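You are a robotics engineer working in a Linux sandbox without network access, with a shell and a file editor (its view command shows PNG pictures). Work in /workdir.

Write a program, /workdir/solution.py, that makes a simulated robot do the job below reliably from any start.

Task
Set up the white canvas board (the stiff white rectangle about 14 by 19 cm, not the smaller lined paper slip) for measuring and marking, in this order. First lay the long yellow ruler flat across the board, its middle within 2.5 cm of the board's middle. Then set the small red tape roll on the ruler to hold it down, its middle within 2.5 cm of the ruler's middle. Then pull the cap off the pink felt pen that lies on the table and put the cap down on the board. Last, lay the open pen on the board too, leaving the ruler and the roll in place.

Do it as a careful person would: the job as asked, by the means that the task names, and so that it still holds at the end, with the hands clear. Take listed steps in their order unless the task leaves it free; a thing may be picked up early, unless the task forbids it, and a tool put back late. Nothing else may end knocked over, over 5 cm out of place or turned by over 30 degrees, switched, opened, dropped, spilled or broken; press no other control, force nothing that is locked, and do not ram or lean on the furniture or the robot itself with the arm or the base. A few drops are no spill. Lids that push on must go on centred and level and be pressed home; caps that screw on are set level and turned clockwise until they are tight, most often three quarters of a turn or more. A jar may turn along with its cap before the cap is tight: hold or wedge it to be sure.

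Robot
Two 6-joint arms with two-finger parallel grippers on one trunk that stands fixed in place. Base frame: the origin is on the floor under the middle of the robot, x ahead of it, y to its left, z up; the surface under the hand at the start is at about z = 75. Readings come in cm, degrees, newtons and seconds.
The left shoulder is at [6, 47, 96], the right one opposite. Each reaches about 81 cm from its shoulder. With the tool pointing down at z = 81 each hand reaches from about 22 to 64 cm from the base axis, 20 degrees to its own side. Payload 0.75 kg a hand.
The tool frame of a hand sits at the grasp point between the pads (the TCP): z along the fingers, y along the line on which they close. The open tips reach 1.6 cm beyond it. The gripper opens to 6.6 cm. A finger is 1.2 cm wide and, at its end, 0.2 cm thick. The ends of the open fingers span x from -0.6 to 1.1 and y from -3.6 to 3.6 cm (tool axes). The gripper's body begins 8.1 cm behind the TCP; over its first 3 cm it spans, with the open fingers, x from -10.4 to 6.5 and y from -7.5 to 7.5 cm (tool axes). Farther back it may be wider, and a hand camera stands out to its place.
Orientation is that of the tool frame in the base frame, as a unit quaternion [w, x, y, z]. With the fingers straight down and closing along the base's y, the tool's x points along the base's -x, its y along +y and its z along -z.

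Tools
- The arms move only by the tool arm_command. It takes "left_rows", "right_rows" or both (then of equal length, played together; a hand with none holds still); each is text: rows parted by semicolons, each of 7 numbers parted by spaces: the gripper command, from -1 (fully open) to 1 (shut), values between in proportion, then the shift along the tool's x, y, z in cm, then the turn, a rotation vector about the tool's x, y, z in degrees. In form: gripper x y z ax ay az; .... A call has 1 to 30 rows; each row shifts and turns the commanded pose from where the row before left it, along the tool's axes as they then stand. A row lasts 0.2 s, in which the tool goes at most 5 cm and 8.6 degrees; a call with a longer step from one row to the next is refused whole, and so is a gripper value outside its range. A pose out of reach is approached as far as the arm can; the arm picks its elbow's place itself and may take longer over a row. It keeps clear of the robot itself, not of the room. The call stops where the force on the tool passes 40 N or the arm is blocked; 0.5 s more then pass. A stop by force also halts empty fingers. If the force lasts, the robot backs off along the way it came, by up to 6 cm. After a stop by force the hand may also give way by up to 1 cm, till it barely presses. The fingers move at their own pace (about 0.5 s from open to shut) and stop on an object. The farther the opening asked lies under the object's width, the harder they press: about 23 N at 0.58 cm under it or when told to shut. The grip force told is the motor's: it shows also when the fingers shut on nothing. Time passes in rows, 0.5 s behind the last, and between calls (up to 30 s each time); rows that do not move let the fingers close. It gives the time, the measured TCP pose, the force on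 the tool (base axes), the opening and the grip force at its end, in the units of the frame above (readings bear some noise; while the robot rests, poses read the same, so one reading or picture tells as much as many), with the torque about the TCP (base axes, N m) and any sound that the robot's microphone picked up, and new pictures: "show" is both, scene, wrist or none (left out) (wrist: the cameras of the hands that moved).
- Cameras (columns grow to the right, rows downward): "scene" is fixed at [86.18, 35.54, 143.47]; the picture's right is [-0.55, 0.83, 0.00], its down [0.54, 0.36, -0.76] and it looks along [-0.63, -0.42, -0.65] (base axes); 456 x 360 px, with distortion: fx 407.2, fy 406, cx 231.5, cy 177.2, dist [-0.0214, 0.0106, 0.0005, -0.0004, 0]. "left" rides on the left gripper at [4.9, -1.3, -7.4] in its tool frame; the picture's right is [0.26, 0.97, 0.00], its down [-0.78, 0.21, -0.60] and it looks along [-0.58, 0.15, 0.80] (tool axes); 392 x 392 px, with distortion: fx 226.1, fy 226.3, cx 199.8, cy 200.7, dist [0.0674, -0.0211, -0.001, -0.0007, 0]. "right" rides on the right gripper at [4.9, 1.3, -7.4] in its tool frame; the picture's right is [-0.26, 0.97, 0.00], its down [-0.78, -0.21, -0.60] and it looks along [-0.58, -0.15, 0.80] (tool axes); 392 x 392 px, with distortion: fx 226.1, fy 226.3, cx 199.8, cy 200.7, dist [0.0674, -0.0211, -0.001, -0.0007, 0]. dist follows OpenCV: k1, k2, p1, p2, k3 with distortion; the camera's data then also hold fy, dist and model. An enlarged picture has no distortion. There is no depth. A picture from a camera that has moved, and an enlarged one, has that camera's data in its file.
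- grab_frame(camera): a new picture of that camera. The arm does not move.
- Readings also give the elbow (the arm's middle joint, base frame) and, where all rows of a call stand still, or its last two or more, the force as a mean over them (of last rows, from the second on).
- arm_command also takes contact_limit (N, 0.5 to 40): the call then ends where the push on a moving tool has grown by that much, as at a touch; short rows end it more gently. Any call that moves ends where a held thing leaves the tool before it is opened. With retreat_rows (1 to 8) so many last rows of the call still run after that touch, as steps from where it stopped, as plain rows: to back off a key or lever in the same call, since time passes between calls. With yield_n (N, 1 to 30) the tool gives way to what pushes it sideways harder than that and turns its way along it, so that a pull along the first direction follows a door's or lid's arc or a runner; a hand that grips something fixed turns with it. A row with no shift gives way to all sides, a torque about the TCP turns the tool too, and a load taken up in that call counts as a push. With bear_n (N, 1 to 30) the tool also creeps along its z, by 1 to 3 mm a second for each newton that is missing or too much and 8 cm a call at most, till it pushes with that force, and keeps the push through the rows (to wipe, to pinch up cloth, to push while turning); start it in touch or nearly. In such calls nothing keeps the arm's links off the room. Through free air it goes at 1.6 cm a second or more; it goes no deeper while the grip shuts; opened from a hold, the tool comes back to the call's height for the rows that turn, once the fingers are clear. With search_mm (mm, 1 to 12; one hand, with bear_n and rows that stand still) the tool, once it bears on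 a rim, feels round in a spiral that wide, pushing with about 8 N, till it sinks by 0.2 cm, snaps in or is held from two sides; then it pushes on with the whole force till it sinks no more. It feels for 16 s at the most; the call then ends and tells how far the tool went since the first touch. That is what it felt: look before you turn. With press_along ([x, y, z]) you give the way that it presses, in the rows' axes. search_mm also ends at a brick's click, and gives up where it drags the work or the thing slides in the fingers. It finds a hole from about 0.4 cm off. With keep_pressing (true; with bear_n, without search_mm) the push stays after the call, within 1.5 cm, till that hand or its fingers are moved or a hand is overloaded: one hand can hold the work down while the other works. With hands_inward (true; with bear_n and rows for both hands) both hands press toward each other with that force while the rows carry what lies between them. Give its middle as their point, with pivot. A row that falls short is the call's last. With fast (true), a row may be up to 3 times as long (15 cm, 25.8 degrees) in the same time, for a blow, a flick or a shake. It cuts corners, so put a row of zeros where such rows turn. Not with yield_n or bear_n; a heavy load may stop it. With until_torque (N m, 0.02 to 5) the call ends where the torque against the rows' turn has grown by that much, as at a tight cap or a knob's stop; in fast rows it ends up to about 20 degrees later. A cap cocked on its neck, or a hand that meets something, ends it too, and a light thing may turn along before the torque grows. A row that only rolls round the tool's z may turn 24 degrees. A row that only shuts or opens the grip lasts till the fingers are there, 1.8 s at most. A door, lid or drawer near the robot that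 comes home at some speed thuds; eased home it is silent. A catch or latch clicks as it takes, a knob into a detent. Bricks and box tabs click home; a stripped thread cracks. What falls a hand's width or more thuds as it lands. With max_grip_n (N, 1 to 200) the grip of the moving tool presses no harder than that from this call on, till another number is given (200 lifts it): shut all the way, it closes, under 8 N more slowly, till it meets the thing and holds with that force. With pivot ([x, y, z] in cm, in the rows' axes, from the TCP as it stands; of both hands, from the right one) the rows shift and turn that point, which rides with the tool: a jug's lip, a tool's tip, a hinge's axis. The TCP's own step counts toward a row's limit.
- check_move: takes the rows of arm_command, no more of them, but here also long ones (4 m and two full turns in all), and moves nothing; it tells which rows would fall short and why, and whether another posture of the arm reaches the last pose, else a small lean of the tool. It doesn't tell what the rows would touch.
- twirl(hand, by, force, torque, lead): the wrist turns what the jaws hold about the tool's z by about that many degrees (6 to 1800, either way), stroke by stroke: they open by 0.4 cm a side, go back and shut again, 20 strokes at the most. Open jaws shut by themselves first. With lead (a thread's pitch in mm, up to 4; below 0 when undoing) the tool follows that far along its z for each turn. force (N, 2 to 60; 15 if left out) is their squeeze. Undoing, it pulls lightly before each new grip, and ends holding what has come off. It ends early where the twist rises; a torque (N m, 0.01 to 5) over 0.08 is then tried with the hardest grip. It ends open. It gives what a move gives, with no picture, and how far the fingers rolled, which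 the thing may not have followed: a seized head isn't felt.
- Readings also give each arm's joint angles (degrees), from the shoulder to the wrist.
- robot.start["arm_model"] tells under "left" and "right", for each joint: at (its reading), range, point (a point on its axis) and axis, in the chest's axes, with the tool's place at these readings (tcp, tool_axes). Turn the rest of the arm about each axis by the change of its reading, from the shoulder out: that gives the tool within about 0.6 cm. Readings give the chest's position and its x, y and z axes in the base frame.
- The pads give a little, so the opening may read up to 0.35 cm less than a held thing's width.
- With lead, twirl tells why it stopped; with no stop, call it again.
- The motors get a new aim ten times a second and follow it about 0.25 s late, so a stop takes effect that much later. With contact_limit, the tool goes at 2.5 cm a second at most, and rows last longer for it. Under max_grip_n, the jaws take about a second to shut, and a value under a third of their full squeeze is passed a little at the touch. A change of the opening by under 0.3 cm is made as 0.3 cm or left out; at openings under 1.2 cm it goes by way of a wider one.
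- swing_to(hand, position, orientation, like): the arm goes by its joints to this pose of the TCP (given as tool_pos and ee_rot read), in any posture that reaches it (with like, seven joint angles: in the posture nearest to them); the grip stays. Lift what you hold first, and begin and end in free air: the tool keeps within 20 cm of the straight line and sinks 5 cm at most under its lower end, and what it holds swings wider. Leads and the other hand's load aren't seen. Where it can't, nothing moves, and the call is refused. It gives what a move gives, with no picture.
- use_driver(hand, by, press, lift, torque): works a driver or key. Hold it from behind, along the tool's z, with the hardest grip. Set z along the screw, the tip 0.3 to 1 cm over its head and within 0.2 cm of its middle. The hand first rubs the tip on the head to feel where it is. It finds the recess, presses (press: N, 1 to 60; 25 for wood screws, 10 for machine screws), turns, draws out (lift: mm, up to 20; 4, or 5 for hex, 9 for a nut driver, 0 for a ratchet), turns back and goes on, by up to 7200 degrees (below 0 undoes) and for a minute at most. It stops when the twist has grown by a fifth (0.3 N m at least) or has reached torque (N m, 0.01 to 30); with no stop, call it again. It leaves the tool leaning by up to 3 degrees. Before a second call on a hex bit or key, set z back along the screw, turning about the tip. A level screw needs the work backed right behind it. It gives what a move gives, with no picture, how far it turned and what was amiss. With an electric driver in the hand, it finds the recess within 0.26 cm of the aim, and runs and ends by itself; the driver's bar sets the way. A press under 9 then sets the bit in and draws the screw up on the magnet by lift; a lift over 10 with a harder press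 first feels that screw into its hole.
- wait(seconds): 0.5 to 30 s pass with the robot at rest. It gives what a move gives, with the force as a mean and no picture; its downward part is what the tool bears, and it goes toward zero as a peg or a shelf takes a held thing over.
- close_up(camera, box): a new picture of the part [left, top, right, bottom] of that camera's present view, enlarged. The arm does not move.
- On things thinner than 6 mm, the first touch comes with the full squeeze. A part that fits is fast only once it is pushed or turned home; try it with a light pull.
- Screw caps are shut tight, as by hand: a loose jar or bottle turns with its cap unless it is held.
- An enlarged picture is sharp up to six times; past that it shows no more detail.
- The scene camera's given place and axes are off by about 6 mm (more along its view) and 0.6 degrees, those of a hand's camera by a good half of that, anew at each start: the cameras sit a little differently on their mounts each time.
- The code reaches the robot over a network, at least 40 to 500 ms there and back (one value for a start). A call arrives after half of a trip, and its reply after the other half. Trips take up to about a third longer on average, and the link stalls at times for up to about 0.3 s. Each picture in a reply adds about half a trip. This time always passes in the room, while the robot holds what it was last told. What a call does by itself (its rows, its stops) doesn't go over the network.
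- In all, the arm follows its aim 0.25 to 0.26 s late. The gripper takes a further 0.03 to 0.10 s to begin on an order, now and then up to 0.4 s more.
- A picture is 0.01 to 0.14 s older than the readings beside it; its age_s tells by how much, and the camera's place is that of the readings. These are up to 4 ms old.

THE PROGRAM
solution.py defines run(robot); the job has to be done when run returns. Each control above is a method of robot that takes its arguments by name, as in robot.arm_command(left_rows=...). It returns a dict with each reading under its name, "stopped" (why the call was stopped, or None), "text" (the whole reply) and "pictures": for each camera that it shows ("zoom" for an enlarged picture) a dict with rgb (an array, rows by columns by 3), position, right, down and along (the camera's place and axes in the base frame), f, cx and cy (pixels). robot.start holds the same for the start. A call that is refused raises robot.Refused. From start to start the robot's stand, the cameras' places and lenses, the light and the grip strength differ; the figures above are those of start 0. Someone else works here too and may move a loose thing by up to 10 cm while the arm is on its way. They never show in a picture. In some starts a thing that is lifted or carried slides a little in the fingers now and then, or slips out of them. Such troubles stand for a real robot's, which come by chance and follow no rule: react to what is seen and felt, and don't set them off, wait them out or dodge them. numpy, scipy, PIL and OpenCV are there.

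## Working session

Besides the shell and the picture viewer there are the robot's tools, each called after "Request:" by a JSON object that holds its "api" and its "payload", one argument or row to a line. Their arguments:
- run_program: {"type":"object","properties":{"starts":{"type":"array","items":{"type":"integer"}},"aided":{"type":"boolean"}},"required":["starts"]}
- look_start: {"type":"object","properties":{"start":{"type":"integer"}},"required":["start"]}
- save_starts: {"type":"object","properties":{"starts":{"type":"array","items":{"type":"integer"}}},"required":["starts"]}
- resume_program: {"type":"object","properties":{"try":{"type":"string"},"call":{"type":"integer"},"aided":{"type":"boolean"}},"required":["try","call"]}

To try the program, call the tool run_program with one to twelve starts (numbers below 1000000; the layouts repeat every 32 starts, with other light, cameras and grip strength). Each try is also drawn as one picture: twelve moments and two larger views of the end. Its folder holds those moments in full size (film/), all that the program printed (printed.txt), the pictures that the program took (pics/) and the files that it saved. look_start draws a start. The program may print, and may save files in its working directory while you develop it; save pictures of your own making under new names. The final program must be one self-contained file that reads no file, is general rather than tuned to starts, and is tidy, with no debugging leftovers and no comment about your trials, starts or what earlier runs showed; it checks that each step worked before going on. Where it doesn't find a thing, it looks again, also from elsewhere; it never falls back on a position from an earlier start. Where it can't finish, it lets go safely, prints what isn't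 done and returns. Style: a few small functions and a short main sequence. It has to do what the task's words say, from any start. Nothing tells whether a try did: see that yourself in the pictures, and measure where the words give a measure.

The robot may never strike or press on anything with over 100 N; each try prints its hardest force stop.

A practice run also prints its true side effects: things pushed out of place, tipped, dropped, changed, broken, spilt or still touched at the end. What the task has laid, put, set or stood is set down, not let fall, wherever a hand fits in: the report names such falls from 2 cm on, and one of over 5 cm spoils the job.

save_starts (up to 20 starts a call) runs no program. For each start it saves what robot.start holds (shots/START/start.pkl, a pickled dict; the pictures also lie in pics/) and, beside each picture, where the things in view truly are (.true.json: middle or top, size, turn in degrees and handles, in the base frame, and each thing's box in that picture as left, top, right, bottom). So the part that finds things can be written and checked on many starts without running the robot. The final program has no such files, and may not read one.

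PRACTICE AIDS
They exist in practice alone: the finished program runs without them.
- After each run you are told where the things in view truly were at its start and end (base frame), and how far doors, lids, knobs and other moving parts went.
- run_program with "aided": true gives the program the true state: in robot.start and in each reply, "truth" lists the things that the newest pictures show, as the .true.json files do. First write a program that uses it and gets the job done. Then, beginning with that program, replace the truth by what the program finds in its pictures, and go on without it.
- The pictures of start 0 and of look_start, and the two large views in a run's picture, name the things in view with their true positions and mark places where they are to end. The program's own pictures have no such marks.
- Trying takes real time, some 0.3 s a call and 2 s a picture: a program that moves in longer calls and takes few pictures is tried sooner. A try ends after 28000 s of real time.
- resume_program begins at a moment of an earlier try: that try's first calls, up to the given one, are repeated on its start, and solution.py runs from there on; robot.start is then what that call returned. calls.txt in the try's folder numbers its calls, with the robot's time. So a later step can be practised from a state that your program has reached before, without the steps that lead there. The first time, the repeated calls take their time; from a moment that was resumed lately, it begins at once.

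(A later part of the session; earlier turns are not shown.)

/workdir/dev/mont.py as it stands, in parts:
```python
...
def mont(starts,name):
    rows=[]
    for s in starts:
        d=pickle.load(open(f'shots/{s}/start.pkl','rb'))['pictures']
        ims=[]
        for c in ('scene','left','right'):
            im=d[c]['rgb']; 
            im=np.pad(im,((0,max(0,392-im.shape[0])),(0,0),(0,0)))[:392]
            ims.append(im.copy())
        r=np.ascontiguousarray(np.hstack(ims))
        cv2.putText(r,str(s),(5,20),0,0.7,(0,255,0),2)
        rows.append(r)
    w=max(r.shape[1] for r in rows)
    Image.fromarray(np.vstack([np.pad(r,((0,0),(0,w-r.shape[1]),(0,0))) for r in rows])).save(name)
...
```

View /workdir/dev/m0.png

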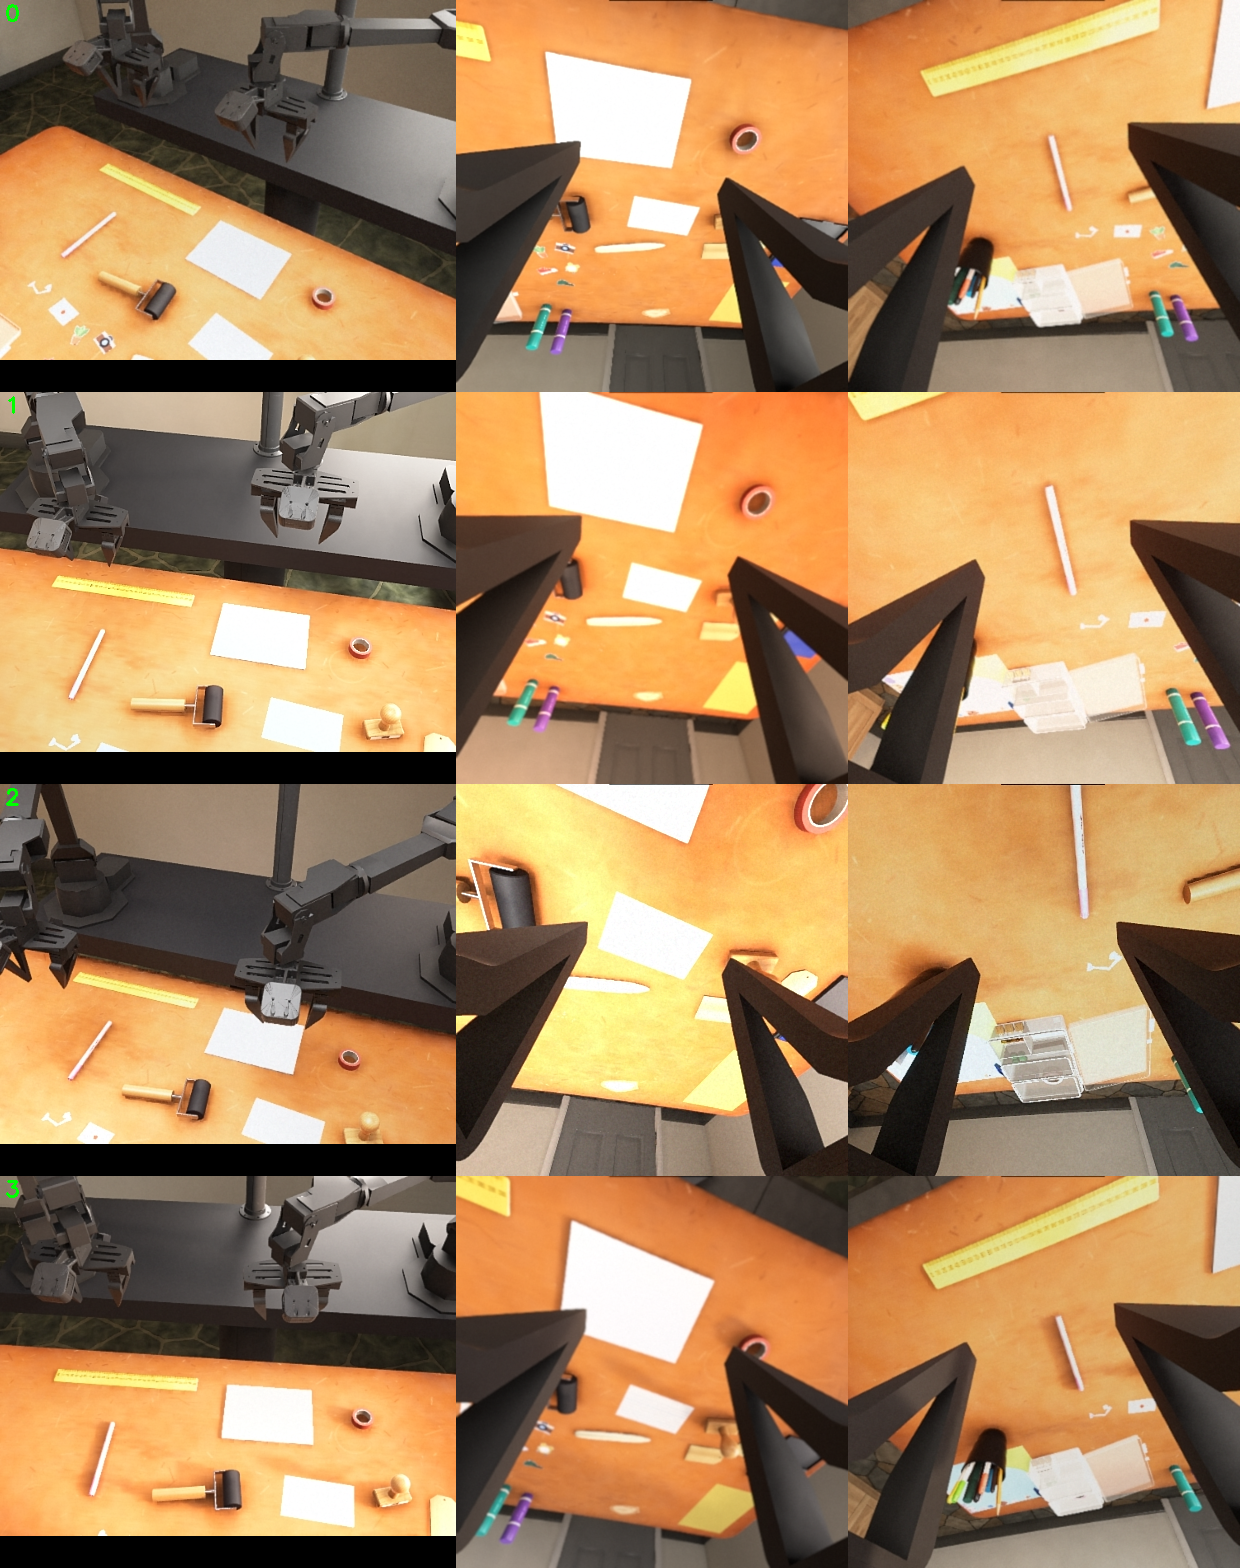

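View /workdir/dev/m1.png

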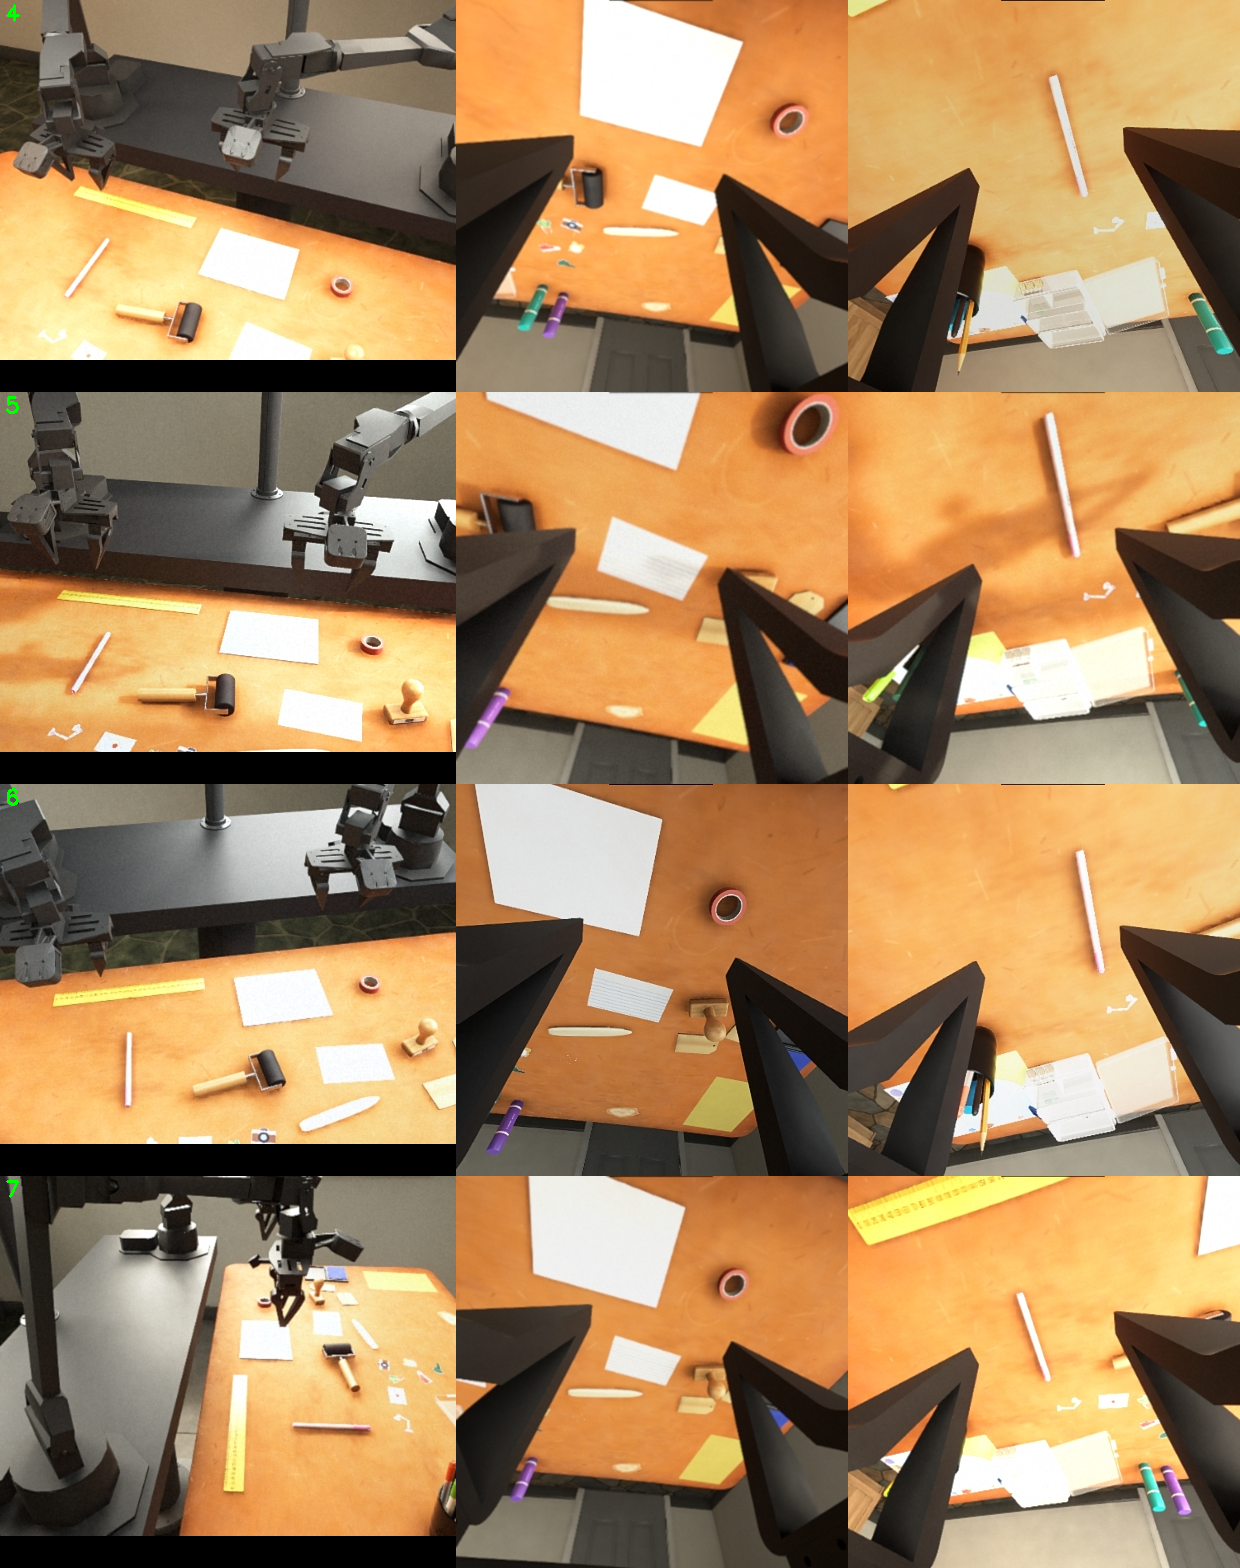

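```bash
cd /workdir; python3 - <<'E'
import pickle,numpy as np,cv2
from PIL import Image
ims=[]
for s in range(32):
    d=pickle.load(open(f'shots/{s}/start.pkl','rb'))
    p=d['pictures']['scene']
    print(s,p['rgb'].shape,p['position'],p['f'],p['dist'],'| L',d['left_tool_pos'],d['left_ee_rot'],'R',d['right_tool_pos'],d['right_ee_rot'],d['chest position'],d['pictures']['left']['f'],d['pictures']['left']['rgb'].shape,d['pictures']['left']['model'], d['arm_model']['left']['point'][1])
    im=p['rgb'].copy(); cv2.putText(im,str(s),(5,20),0,0.7,(0,255,0),2); ims.append(im)
for k in range(2):
    sub=ims[8+12*k:20+12*k]
    Image.fromarray(np.vstack([np.hstack(sub[i*4:i*4+4]) for i in range(3)])).save(f'dev/sc{k}.png')
E
```

```text
0 (360, 456, 3) [ 86.18  35.54 143.47] 407.2 [-0.0214  0.0106  0.0005 -0.0004  0.    ] | L [34.28, 8.94, 101.01] [-0.004, 0.0, 1.0, 0.006] R [36.53, -20.45, 103.77] [-0.003, -0.001, 1.0, -0.004] [-0.0, 0.01, 96.01] 226.1 (392, 392, 3) radial [6.0, 47.0, 0.0]
1 (360, 456, 3) [ 89.07   9.61 149.35] 459.7 [-0.0214  0.0106  0.0005 -0.0004  0.    ] | L [33.75, 10.55, 101.39] [-0.004, 0.001, 1.0, 0.005] R [38.75, -23.87, 94.97] [-0.004, 0.0, 1.0, -0.003] [-0.01, 0.0, 95.99] 226.1 (392, 392, 3) radial [6.0, 47.0, 0.0]
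2 (360, 456, 3) [ 87.02  17.44 143.8 ] 420.4 [-0.0214  0.0106  0.0005 -0.0004  0.    ] | L [39.88, 12.53, 93.93] [-0.004, 0.001, 1.0, 0.005] R [44.45, -28.26, 95.44] [-0.004, -0.001, 1.0, -0.003] [0.02, 0.01, 95.99] 226.1 (392, 392, 3) radial [6.0, 47.0, 0.0]
3 (360, 456, 3) [ 90.86   2.08 153.63] 449.7 [-0.0214  0.0106  0.0005 -0.0004  0.    ] | L [34.66, 7.07, 98.78] [-0.004, 0.0, 1.0, 0.005] R [37.34, -23.92, 102.39] [-0.003, -0.001, 1.0, -0.003] [-0.01, 0.0, 95.99] 226.1 (392, 392, 3) radial [6.0, 47.0, 0.0]
4 (360, 456, 3) [ 86.45  19.11 148.62] 426.9 [-0.0214  0.0106  0.0005 -0.0004  0.    ] | L [34.8, 6.53, 100.46] [-0.004, 0.001, 1.0, 0.005] R [40.71, -25.44, 93.96] [-0.004, 0.0, 1.0, -0.003] [0.0, 0.0, 96.01] 226.1 (392, 392, 3) radial [6.0, 47.0, 0.0]
5 (360, 456, 3) [ 97.75   8.74 131.87] 455.7 [-0.0214  0.0106  0.0005 -0.0004  0.    ] | L [39.28, 14.26, 94.38] [-0.004, 0.0, 1.0, 0.005] R [40.04, -25.95, 95.23] [-0.004, -0.001, 1.0, -0.004] [0.0, 0.0, 96.0] 226.1 (392, 392, 3) radial [6.0, 47.0, 0.0]
6 (360, 456, 3) [ 99.02 -12.89 145.51] 443.7 [-0.0214  0.0106  0.0005 -0.0004  0.    ] | L [38.88, 15.33, 97.52] [-0.005, 0.001, 1.0, 0.004] R [47.54, -29.59, 95.39] [-0.005, -0.001, 1.0, -0.004] [-0.01, -0.01, 96.0] 226.1 (392, 392, 3) radial [6.0, 47.0, 0.0]
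7 (360, 456, 3) [ 31.57 -80.36 132.46] 391.8 [-0.0214  0.0106  0.0005 -0.0004  0.    ] | L [33.57, 11.26, 102.84] [-0.003, 0.0, 1.0, 0.006] R [36.69, -20.04, 98.9] [-0.004, -0.001, 1.0, -0.004] [-0.01, -0.02, 96.0] 226.1 (392, 392, 3) radial [6.0, 47.0, 0.0]
8 (360, 456, 3) [-21.18 -39.85 154.34] 428.5 [-0.0214  0.0106  0.0005 -0.0004  0.    ] | L [33.36, 11.84, 101.51] [-0.003, 0.0, 1.0, 0.005] R [39.64, -30.03, 94.67] [-0.004, -0.001, 1.0, -0.002] [-0.0, 0.01, 96.0] 226.1 (392, 392, 3) radial [6.0, 47.0, 0.0]
9 (360, 456, 3) [ 72.54  26.8  159.  ] 399.4 [-0.0214  0.0106  0.0005 -0.0004  0.    ] | L [34.52, 7.9, 102.29] [-0.004, 0.001, 1.0, 0.005] R [37.65, -18.1, 101.15] [-0.004, -0.002, 1.0, -0.004] [0.0, -0.01, 96.0] 226.1 (392, 392, 3) radial [6.0, 47.0, 0.0]
10 (360, 456, 3) [105.64 -75.83 152.13] 476.5 [-0.0214  0.0106  0.0005 -0.0004  0.    ] | L [40.88, 8.66, 94.14] [-0.004, 0.001, 1.0, 0.005] R [38.24, -23.22, 98.49] [-0.004, -0.001, 1.0, -0.003] [0.01, -0.01, 96.0] 226.1 (392, 392, 3) radial [6.0, 47.0, 0.0]
11 (360, 456, 3) [125.34   7.66 154.87] 476.5 [-0.0214  0.0106  0.0005 -0.0004  0.    ] | L [34.49, 7.96, 99.53] [-0.004, 0.0, 1.0, 0.005] R [42.51, -24.62, 99.24] [-0.005, -0.001, 1.0, -0.003] [0.0, 0.0, 96.0] 226.1 (392, 392, 3) radial [6.0, 47.0, 0.0]
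12 (360, 456, 3) [ 98.91   7.44 144.26] 446.2 [-0.0214  0.0106  0.0005 -0.0004  0.    ] | L [34.16, 9.31, 99.48] [-0.004, 0.0, 1.0, 0.006] R [45.6, -30.95, 97.19] [-0.005, -0.002, 1.0, -0.001] [0.01, 0.0, 96.01] 226.1 (392, 392, 3) radial [6.0, 47.0, 0.0]
13 (360, 456, 3) [ 96.75  25.66 131.96] 433.8 [-0.0214  0.0106  0.0005 -0.0004  0.    ] | L [33.41, 11.76, 98.91] [-0.003, 0.0, 1.0, 0.004] R [36.25, -20.92, 102.05] [-0.003, -0.002, 1.0, -0.004] [0.0, -0.01, 96.0] 226.1 (392, 392, 3) radial [6.0, 47.0, 0.0]
14 (360, 456, 3) [ 79.23 -30.06 151.5 ] 386.2 [-0.0214  0.0106  0.0005 -0.0004  0.    ] | L [33.64, 11.09, 103.15] [-0.004, 0.001, 1.0, 0.005] R [36.89, -19.75, 102.0] [-0.004, -0.001, 1.0, -0.004] [-0.0, -0.02, 95.99] 226.1 (392, 392, 3) radial [6.0, 47.0, 0.0]
15 (360, 456, 3) [105.35  -8.12 137.46] 441.4 [-0.0214  0.0106  0.0005 -0.0004  0.    ] | L [40.91, 8.43, 93.77] [-0.005, 0.001, 1.0, 0.004] R [41.82, -29.74, 94.38] [-0.004, -0.001, 1.0, -0.002] [-0.0, 0.01, 95.99] 226.1 (392, 392, 3) radial [6.0, 47.0, 0.0]
16 (360, 456, 3) [ 80.03  16.75 155.19] 423.2 [-0.0214  0.0106  0.0005 -0.0004  0.    ] | L [34.65, 7.06, 97.37] [-0.004, 0.0, 1.0, 0.005] R [37.62, -18.2, 96.81] [-0.004, -0.001, 1.0, -0.004] [-0.01, 0.0, 96.01] 226.1 (392, 392, 3) radial [6.0, 47.0, 0.0]
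17 (360, 456, 3) [ 69.47  42.3  144.82] 401.0 [-0.0214  0.0106  0.0005 -0.0004  0.    ] | L [34.54, 7.78, 99.13] [-0.003, 0.001, 1.0, 0.005] R [36.79, -19.89, 101.96] [-0.004, -0.002, 1.0, -0.004] [-0.0, 0.01, 95.99] 226.1 (392, 392, 3) radial [6.0, 47.0, 0.0]
18 (360, 456, 3) [ 80.66  22.12 152.5 ] 419.2 [-0.0214  0.0106  0.0005 -0.0004  0.    ] | L [33.89, 10.31, 103.69] [-0.004, 0.0, 1.0, 0.006] R [45.68, -27.31, 98.14] [-0.005, 0.0, 1.0, -0.003] [-0.01, -0.02, 96.0] 226.1 (392, 392, 3) radial [6.0, 47.0, 0.0]
19 (360, 456, 3) [ 90.4   30.   131.23] 424.4 [-0.0214  0.0106  0.0005 -0.0004  0.    ] | L [40.1, 11.75, 95.2] [-0.005, 0.001, 1.0, 0.005] R [36.64, -20.13, 101.93] [-0.004, -0.001, 1.0, -0.004] [0.01, -0.01, 96.01] 226.1 (392, 392, 3) radial [6.0, 47.0, 0.0]
20 (360, 456, 3) [ 84.48  13.5  152.57] 426.7 [-0.0214  0.0106  0.0005 -0.0004  0.    ] | L [34.52, 8.01, 102.56] [-0.004, 0.001, 1.0, 0.006] R [41.34, -30.11, 102.03] [-0.006, -0.001, 1.0, -0.001] [-0.02, -0.01, 96.0] 226.1 (392, 392, 3) radial [6.0, 47.0, 0.0]
21 (360, 456, 3) [ 81.13  26.66 145.55] 429.8 [-0.0214  0.0106  0.0005 -0.0004  0.    ] | L [34.58, 7.69, 100.23] [-0.004, 0.0, 1.0, 0.006] R [37.2, -18.92, 97.1] [-0.005, -0.002, 1.0, -0.004] [0.01, 0.0, 95.99] 226.1 (392, 392, 3) radial [6.0, 47.0, 0.0]
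22 (360, 456, 3) [ 83.57  -6.19 156.39] 436.9 [-0.0214  0.0106  0.0005 -0.0004  0.    ] | L [33.53, 11.47, 100.26] [-0.004, 0.001, 1.0, 0.006] R [49.46, -28.8, 94.17] [-0.005, 0.0, 1.0, -0.004] [-0.01, 0.01, 96.0] 226.1 (392, 392, 3) radial [6.0, 47.0, 0.0]
23 (360, 456, 3) [ 82.58  33.25 139.35] 390.1 [-0.0214  0.0106  0.0005 -0.0004  0.    ] | L [34.27, 8.85, 97.47] [-0.003, 0.001, 1.0, 0.006] R [43.7, -29.04, 100.57] [-0.005, 0.0, 1.0, -0.002] [-0.0, -0.01, 96.0] 226.1 (392, 392, 3) radial [6.0, 47.0, 0.0]
24 (360, 456, 3) [ 64.57 -43.24 156.11] 352.7 [-0.0214  0.0106  0.0005 -0.0004  0.    ] | L [34.89, 6.16, 99.6] [-0.004, 0.001, 1.0, 0.006] R [35.3, -22.38, 99.57] [-0.003, -0.001, 1.0, -0.003] [-0.0, 0.01, 96.0] 226.1 (392, 392, 3) radial [6.0, 47.0, 0.0]
25 (360, 456, 3) [ 86.08  24.11 141.51] 436.5 [-0.0214  0.0106  0.0005 -0.0004  0.    ] | L [34.76, 6.64, 97.52] [-0.003, 0.001, 1.0, 0.006] R [38.16, -24.08, 94.43] [-0.003, -0.001, 1.0, -0.003] [-0.01, 0.01, 96.01] 226.1 (392, 392, 3) radial [6.0, 47.0, 0.0]
26 (360, 456, 3) [ 91.78  11.13 140.29] 456.7 [-0.0214  0.0106  0.0005 -0.0004  0.    ] | L [34.67, 7.15, 99.45] [-0.005, 0.0, 1.0, 0.006] R [35.53, -21.99, 100.21] [-0.004, -0.001, 1.0, -0.003] [-0.01, -0.0, 96.0] 226.1 (392, 392, 3) radial [6.0, 47.0, 0.0]
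27 (360, 456, 3) [ 84.45  13.59 147.16] 440.4 [-0.0214  0.0106  0.0005 -0.0004  0.    ] | L [34.21, 8.93, 96.94] [-0.003, 0.001, 1.0, 0.005] R [45.44, -24.56, 95.77] [-0.004, 0.0, 1.0, -0.003] [-0.01, 0.01, 95.99] 226.1 (392, 392, 3) radial [6.0, 47.0, 0.0]
28 (360, 456, 3) [ 87.72  -3.47 147.9 ] 446.3 [-0.0214  0.0106  0.0005 -0.0004  0.    ] | L [33.25, 12.22, 101.25] [-0.003, 0.001, 1.0, 0.005] R [42.91, -28.04, 98.49] [-0.005, 0.0, 1.0, -0.003] [-0.0, -0.0, 96.02] 226.1 (392, 392, 3) radial [6.0, 47.0, 0.0]
29 (360, 456, 3) [115.7   27.03 161.88] 476.5 [-0.0214  0.0106  0.0005 -0.0004  0.    ] | L [40.52, 10.14, 93.43] [-0.005, 0.001, 1.0, 0.006] R [49.02, -30.95, 94.75] [-0.006, -0.001, 1.0, -0.003] [0.01, 0.01, 95.98] 226.1 (392, 392, 3) radial [6.0, 47.0, 0.0]
30 (360, 456, 3) [113.93 -27.42 168.24] 476.5 [-0.0214  0.0106  0.0005 -0.0004  0.    ] | L [40.94, 8.18, 94.02] [-0.006, 0.001, 1.0, 0.004] R [31.26, -16.58, 104.2] [-0.003, -0.001, 1.0, -0.003] [0.0, 0.0, 96.0] 226.1 (392, 392, 3) radial [6.0, 47.0, 0.0]
31 (360, 456, 3) [ 77.87  37.26 141.33] 412.9 [-0.0214  0.0106  0.0005 -0.0004  0.    ] | L [33.66, 10.97, 102.79] [-0.003, 0.001, 1.0, 0.005] R [40.85, -22.87, 99.19] [-0.004, -0.001, 1.0, -0.004] [0.01, 0.02, 96.03] 226.1 (392, 392, 3) radial [6.0, 47.0, 0.0]
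```

View /workdir/dev/sc0.png

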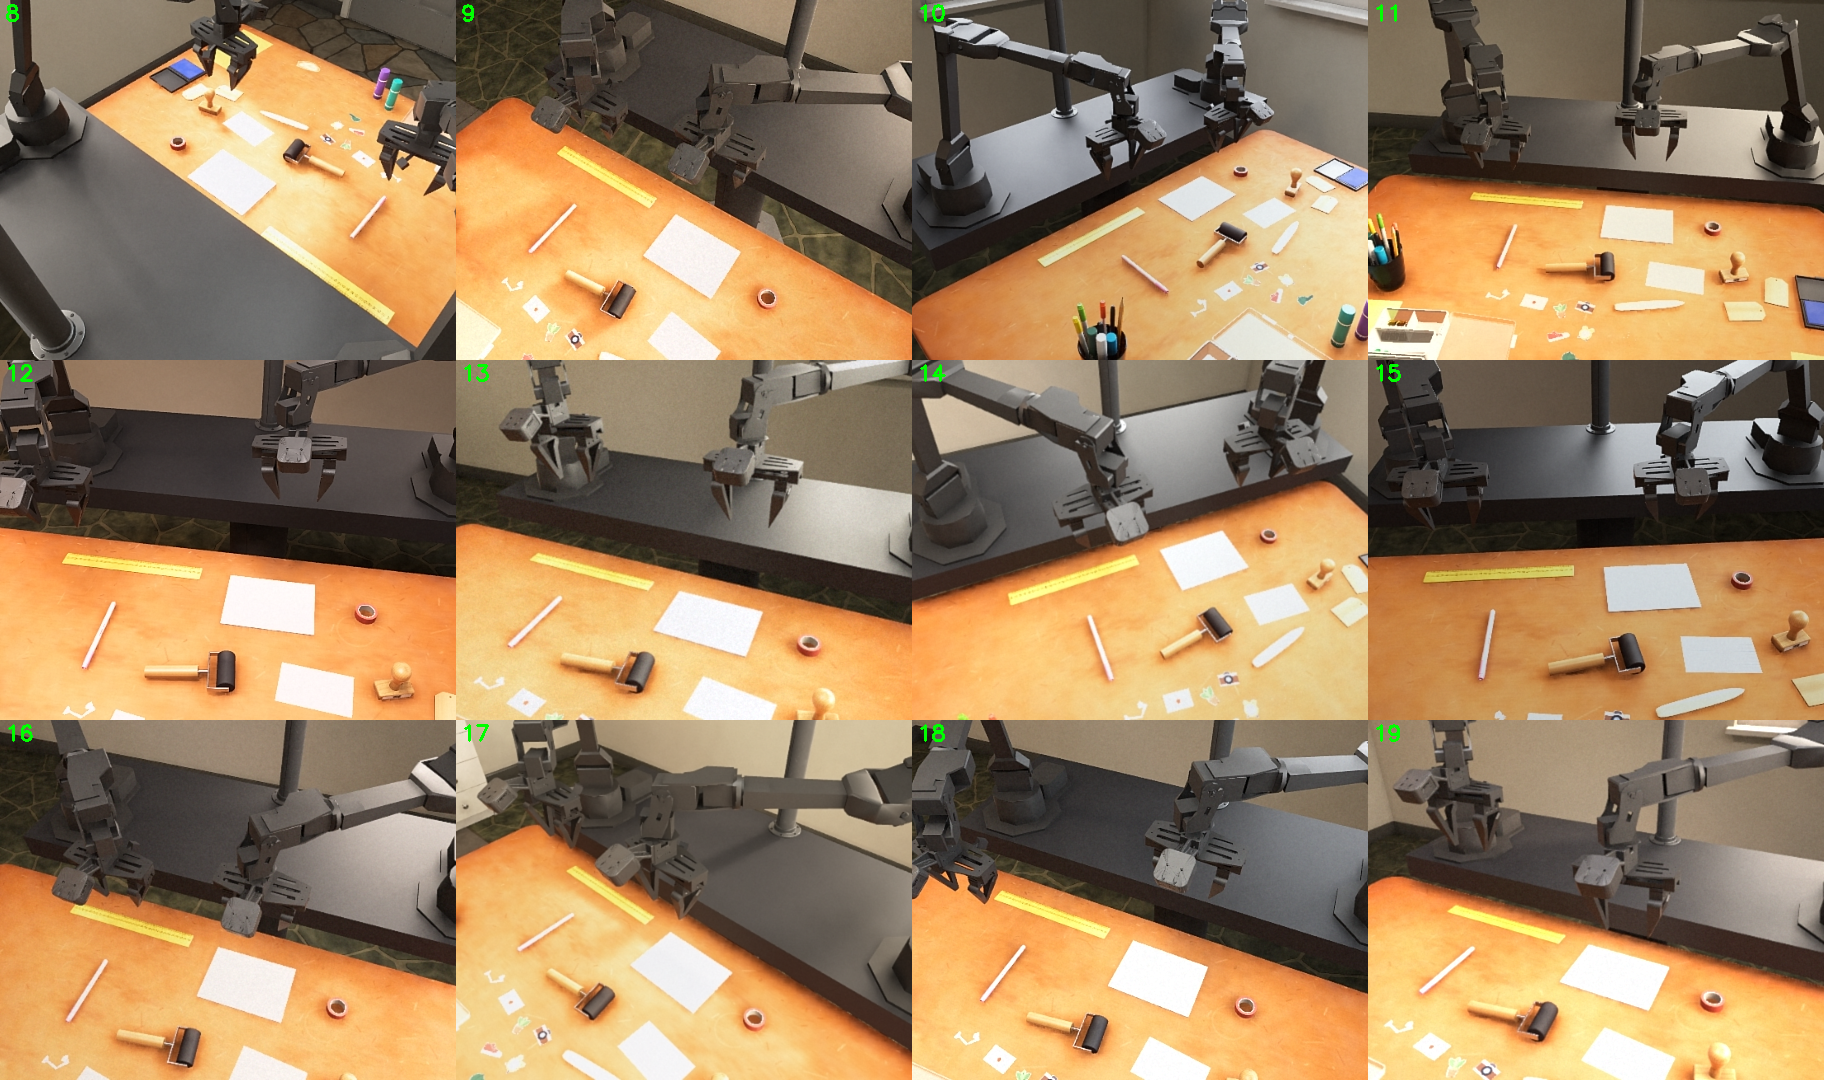

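View /workdir/dev/sc1.png

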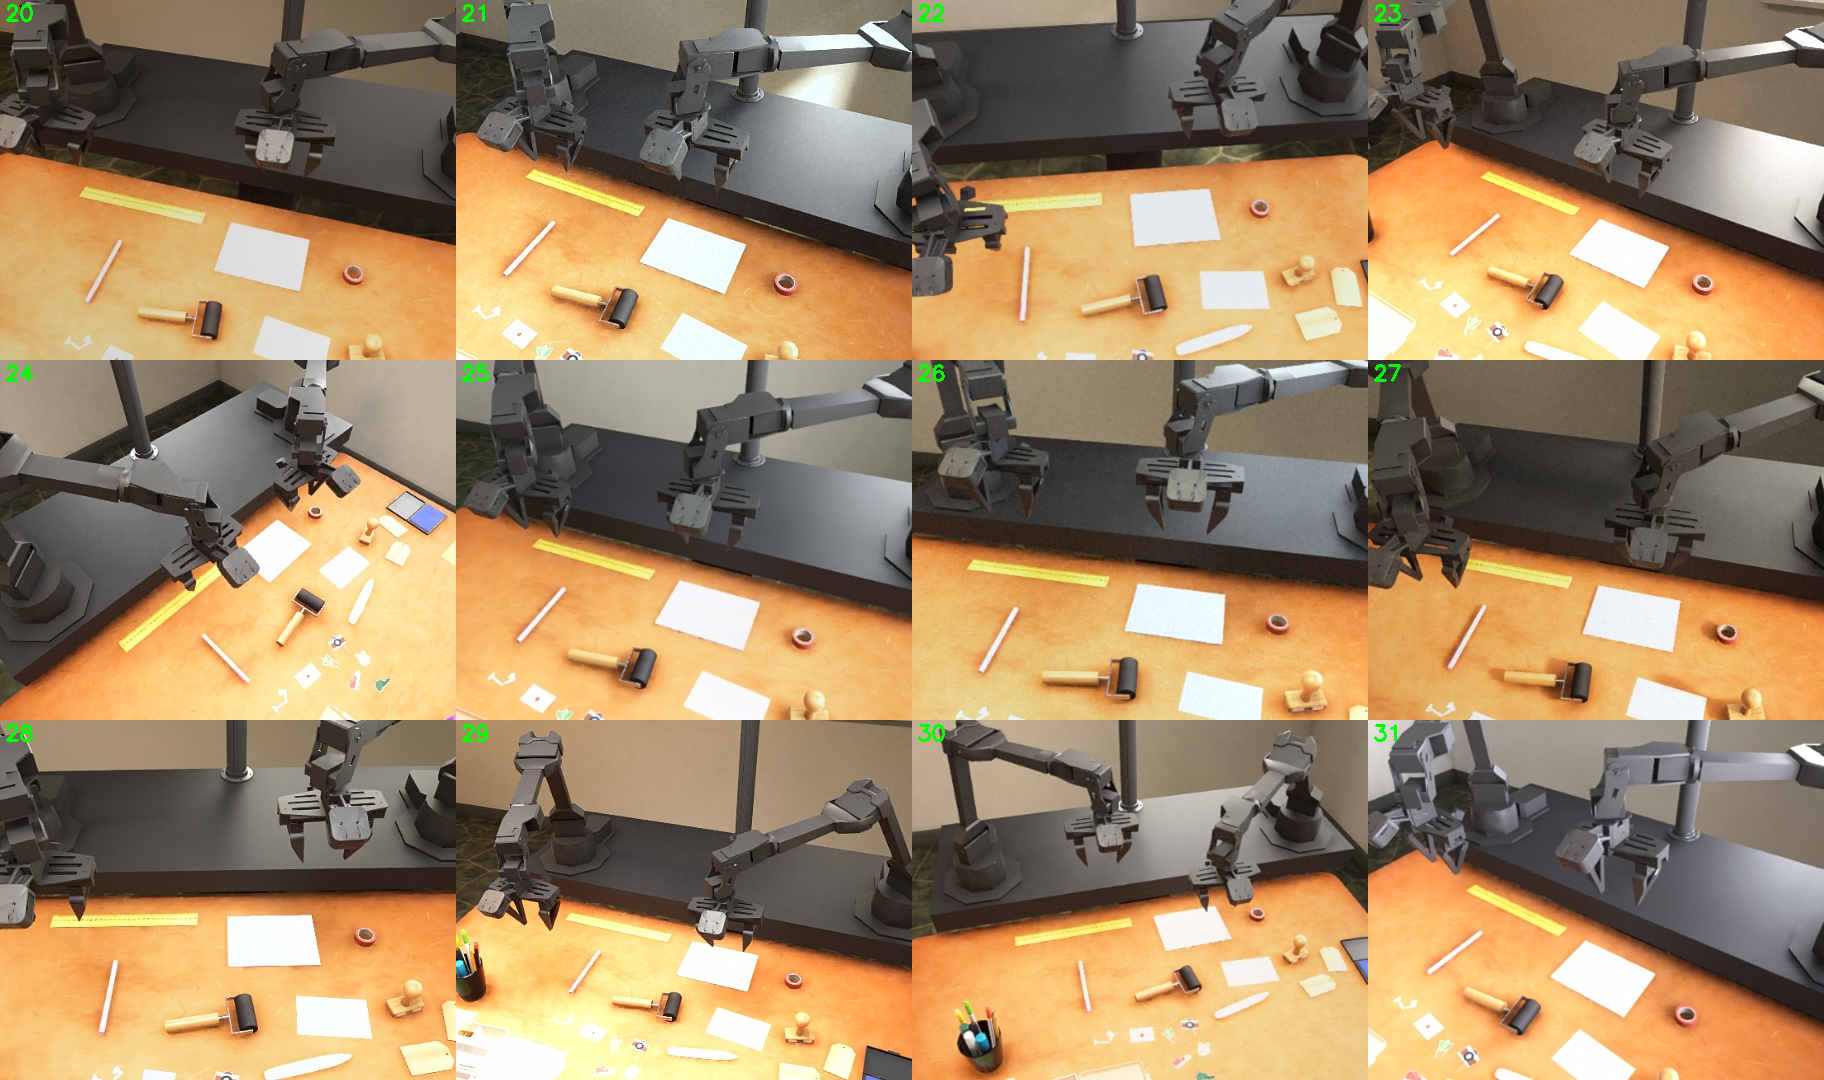

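```bash
cd /workdir; cat > dev/lib0.py <<'E'
import numpy as np, pickle
from scipy.spatial.transform import Rotation as Rot
DOWN=Rot.from_quat([0,1,0,0])
def pose(r,h):
    w,x,y,z=r[h+'_ee_rot']; return np.array(r[h+'_tool_pos'],float),Rot.from_quat([x,y,z,w])
def rows(p0,R0,p1,R1,g,step=3.0,ang=7.0,hold=0):
    rv=(R0.inv()*R1).as_rotvec()
    n=int(max(1,np.ceil(np.linalg.norm(p1-p0)/step),np.ceil(np.degrees(np.linalg.norm(rv))/ang)))
    out=[]
    for i in range(n):
        Ri=R0*Rot.from_rotvec(rv*i/n)
        d=Ri.inv().apply((p1-p0)/n)
        out.append([g,*d,*np.degrees(rv/n)])
    out+= [[g,0,0,0,0,0,0]]*hold
    return '; '.join(' '.join('%.4f'%v for v in r) for r in out)
def project(pic,P):
    d=np.asarray(P,float)-pic['position']; z=d@pic['along']
    return np.array([pic['cx']+pic['f']*(d@pic['right'])/z,pic['cy']+pic['f']*(d@pic['down'])/z])
def show(tag,r,h):
    p,R=pose(r,h)
    print(tag,'t',r['time'],'p',p,'rv',np.round(np.degrees((R*DOWN.inv()).as_rotvec()),1),'F',r[h+'_ft_force'],'T',r[h+'_torque'],'w',r[h+'_grip_width'],r[h+'_gripper_force'],'stop',r['stopped'])
E
cat > solution.py <<'E'
import sys; sys.path.insert(0,'/workdir/dev')
from lib0 import *
def run(robot):
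    r=robot.start; log=[r]
    T={t['name']:t for t in r['truth']} if isinstance(r['truth'],list) else r['truth']
    print(type(r['truth']), list(T)[:40], [k for k in r])
    sc=r['pictures']['scene']
    for n,hw in (('felt pen',40),('ruler',60),('paper tape roll',30)):
        u,v=project(sc,T[n]['centre'])
        z=robot.close_up(camera='scene',box=[int(u-hw),int(v-hw),int(u+hw),int(v+hw)]); log.append(z)
        print(z['text']); print({k:(v if k!='rgb' else v.shape) for k,v in z['pictures']['zoom'].items()})
    h='right'
    p,R=pose(r,h)
    tgt=np.array([45,-25,95.])
    r=robot.arm_command(right_rows=rows(p,R,tgt,DOWN,-1),show='wrist'); show('mv',r,h); print(r['text']); log.append(r)
    for i in range(3):
        r=robot.arm_command(right_rows='-1 0 0 0 0 0 0'); show('still',r,h)
    for i in range(4):
        r=robot.arm_command(right_rows='-1 0.2 0 0 0 0 0'); show('x+.2',r,h)
    for i in range(4):
        r=robot.arm_command(right_rows='-1 -0.2 0 0 0 0 0'); show('x-.2',r,h)
    for i in range(4):
        r=robot.arm_command(right_rows='-1 0 0.2 0 0 0 0'); show('y+.2',r,h)
    for i in range(4):
        r=robot.arm_command(right_rows='-1 0 -0.2 0 0 0 0'); show('y-.2',r,h)
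    for i in range(4):
        r=robot.arm_command(right_rows='-1 0 0 0.2 0 0 0'); show('z+.2',r,h)
    for i in range(4):
        r=robot.arm_command(right_rows='-1 0 0 -0.2 0 0 0'); show('z-.2',r,h)
    cp,cR=tgt,DOWN
    for tgt,R in ((np.array([42,-20,82.]),DOWN),):
        r=robot.arm_command(right_rows=rows(cp,cR,tgt,R,-1),show='both'); show('mv',r,h); log.append(r); cp,cR=tgt,R
    for g in (-1,1,-0.3):
        r=robot.arm_command(right_rows=f'{g} 0 0 0 0 0 0',show='wrist'); show('grip',r,h); log.append(r)
        r=robot.arm_command(right_rows='; '.join([f'{g} 0 0 0.3 0 0 0']*25),contact_limit=4); show('touch',r,h); print(r['text'])
        r=robot.wait(seconds=0.5); show('wait',r,h)
        r=robot.arm_command(right_rows=f'{g} 0 0 0 0 0 0',show='wrist'); show('still',r,h); log.append(r)
        for i in range(4):
            r=robot.arm_command(right_rows=f'{g} 0 0 0.2 0 0 0'); show('z+.2',r,h)
        r=robot.arm_command(right_rows=f'{g} 0 0 -2.5 0 0 0;{g} 0 0 -2.5 0 0 0'); show('up',r,h)
    print(robot.check_move(right_rows='-1 0 0 -60 0 0 0')['text'])
    pickle.dump(log,open('log.pkl','wb'))
E
```

```text
(no output)
```

Request:
{"api": "run_program", "payload": {
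  "starts": [0],
  "aided": true
}}

```text
start 0: the program ran to its end; ended at 58 s after 60 calls; force stops 0; side effects: none; picture: runs/003_start0/film.png
truly, at the start (base frame, cm): ruler middle [34.0, -25.0, 75.1], turned 90.0 degrees; canvas board middle [40.0, 6.0, 75.2], turned 90.0 degrees; paper tape roll middle [40.0, 25.0, 75.7], turned 90.0 degrees; felt pen middle [52.3, -25.0, 75.5], turned 90.0 degrees; roller drum middle [57.5, 0.0, 76.6], turned to 0.6 degrees (shut 0.0, open 360.0); lined note slip middle [57.5, 15.5, 75.0], its own corners [[60.7, 8.8, 75.0], [61.8, 21.5, 75.0], [54.3, 22.2, 75.0], [53.2, 9.5, 75.0]], 100% lying open; felt pen cap middle [58.5, -25.0, 75.5], turned 90.0 degrees; rubber stamp middle [56.0, 28.5, 78.9], turned 105.0 degrees; rubber roller middle [58.4, -6.6, 76.2], turned 98.0 degrees; gel pen cap middle [64.2, -44.7, 88.2], turned 172.0 degrees; ballpoint pen cap middle [65.6, -43.7, 87.6], turned 127.0 degrees; paper burnisher middle [66.5, 10.0, 75.3], turned 102.0 degrees; lamp cut-out middle [67.6, -22.6, 75.0], its own corners [[68.6, -25.3, 75.0], [68.9, -22.1, 75.0], [65.8, -21.4, 75.0], [67.1, -25.0, 75.0]], 100% lying open; permanent marker cap middle [67.0, -47.4, 87.7], turned 90.0 degrees; gel pen middle [64.8, -45.2, 82.4], turned 172.0 degrees; envelope cut-out middle [68.5, -14.6, 75.0], its own corners [[69.8, -17.3, 75.0], [70.5, -12.2, 75.1], [67.2, -11.7, 75.1], [66.5, -16.9, 75.0]], 100% lying open
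truly, at the end (base frame, cm): ruler middle [34.0, -25.0, 75.1], turned 90.0 degrees; canvas board middle [40.0, 6.0, 75.2], turned 90.0 degrees; paper tape roll middle [40.0, 25.0, 75.7], turned 90.0 degrees; felt pen middle [52.3, -25.0, 75.5], turned 90.0 degrees; felt pen cap middle [58.5, -25.0, 75.5], turned 90.0 degrees; rubber roller middle [58.4, -6.6, 76.2], turned 98.0 degrees; roller drum middle [57.5, 0.0, 76.6], turned to 0.6 degrees (shut 0.0, open 360.0); lamp cut-out middle [67.6, -22.6, 75.0], its own corners [[68.6, -25.3, 75.0], [68.9, -22.1, 75.0], [65.8, -21.4, 75.0], [67.1, -25.0, 75.0]], 100% lying open; envelope cut-out middle [68.5, -14.6, 75.0], its own corners [[69.8, -17.3, 75.0], [70.5, -12.2, 75.1], [67.2, -11.7, 75.1], [66.5, -16.9, 75.0]], 100% lying open; plant cut-out middle [69.9, -8.5, 75.0], its own corners [[72.0, -8.4, 75.0], [71.6, -7.3, 75.0], [68.3, -7.7, 75.1], [69.1, -10.2, 75.0]], 100% lying open; felt pen cap middle [63.1, -48.4, 89.4], turned -91.0 degrees; camera cut-out middle [68.4, -3.5, 75.0], its own corners [[69.2, -5.7, 75.0], [70.1, -2.0, 75.1], [67.9, -1.4, 75.1], [67.0, -5.1, 75.0]], 100% lying open; lined note slip middle [57.5, 15.5, 75.0], its own corners [[60.7, 8.8, 75.0], [61.8, 21.5, 75.0], [54.3, 22.2, 75.0], [53.2, 9.5, 75.0]], 100% lying open; felt pen middle [64.0, -48.1, 83.0], turned -91.0 degrees; felt pen cap middle [64.2, -50.1, 88.6], turned -41.0 degrees; rubber stamp middle [56.0, 28.5, 78.9], turned 105.0 degrees
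truly, parts that move: roller drum turns from 0 (shut) to 360 (open) degrees: 0.6 at the start, 0.6 to 0.6 on the way, 0.6 at the end
[-0.6  0.6 -0.2] F [4.3, 2.7, 5.6] T [-0.21, 0.39, -0.03] w 0.0 16.2 stop None
up t 48.2 p [ 41.56 -20.39  86.19] rv [-1.9  2.4 -0.1] F [-2.2, -1.4, -7.6] T [0.26, -0.29, 0.0] w 0.0 16.9 stop None
grip t 49.3 p [ 41.56 -20.41  86.27] rv [-1.9  2.4 -0.1] F [2.3, -0.7, -7.2] T [0.12, -0.03, 0.02] w 4.31 0.0 stop None
touch t 50.5 p [ 41.71 -20.31  86.15] rv [-1.7  1.8 -0.2] F [9.6, 6.6, 1.9] T [-0.2, 0.41, -0.02] w 4.31 0.1 stop stopped in row 2 (right hand): the force on the tool changed by as much as was asked; the commanded pose now lies on the row's line, as far along as the tool got
time: 50.5
left_tool_pos: [34.31, 8.9, 100.97]
left_ee_rot: [-0.004, 0.0, 1.0, 0.005]
left_ft_force: [-0.4, 0.4, -0.1]
left_torque: [0.0, -0.03, 0.02]
left_grip_width: 6.6
left_gripper_force: 0.2
left_joint angles: [53.4, 24.2, 0.0, 65.8, 0.1, 90.8, 53.3]
left_elbow: [16.6, 32.81, 120.9]
right_tool_pos: [41.71, -20.31, 86.15]
right_ee_rot: [-0.016, 0.002, 1.0, -0.015]
right_ft_force: [9.6, 6.6, 1.9]
right_torque: [-0.2, 0.41, -0.02]
right_grip_width: 4.31
right_gripper_force: 0.1
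right_joint angles: [36.8, 26.9, 0.0, 90.8, -0.2, 64.8, 37.0]
right_elbow: [21.1, -35.72, 120.09]
right joints allow a turn about the tool's z of: [130.0, -210.0]
chest position: [-0.0, 0.01, 96.01]
chest axes: [[1.0, 0.0, 0.0], [0.0, 1.0, 0.0], [0.0, 0.0, 1.0]]
stopped in row 2 (right hand): the force on the tool changed by as much as was asked; the commanded pose now lies on the row's line, as far along as the tool got
wait t 51.7 p [ 41.77 -20.29  86.08] rv [-1.5  1.6 -0.1] F [8.0, 6.7, 1.0] T [-0.22, 0.41, 0.0] w 4.31 0.0 stop None
still t 52.6 p [ 41.77 -20.29  86.07] rv [-1.5  1.6 -0.1] F [6.9, 6.1, 0.7] T [-0.22, 0.42, -0.08] w 4.31 0.1 stop None
z+.2 t 53.6 p [ 41.84 -20.23  86.06] rv [-1.3  1.4 -0.1] F [7.0, 5.1, 1.7] T [-0.23, 0.4, 0.02] w 4.31 0.1 stop None
z+.2 t 54.5 p [ 41.9  -20.18  86.02] rv [-1.1  1.  -0.1] F [7.4, 5.4, 2.7] T [-0.22, 0.41, 0.01] w 4.31 0.1 stop None
z+.2 t 55.3 p [ 41.93 -20.16  85.97] rv [-1.   1.  -0.1] F [2.3, 1.8, 4.4] T [-0.23, 0.42, -0.03] w 4.31 0.0 stop None
z+.2 t 56.2 p [ 42.01 -20.11  85.94] rv [-0.9  0.8 -0.1] F [1.1, 0.7, 5.6] T [-0.23, 0.42, 0.03] w 4.31 0.1 stop None
up t 57.3 p [ 41.56 -20.25  89.01] rv [-1.9  2.4 -0.2] F [-1.8, -1.5, -9.2] T [0.19, -0.37, 0.0] w 4.31 0.0 stop None
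right hand would fall short: row 1 (row 1: joint 5 at its end (1 is at the shoulder); short by 35.1 cm and 0.0 degrees; no clear posture reaches the last pose from here)
```

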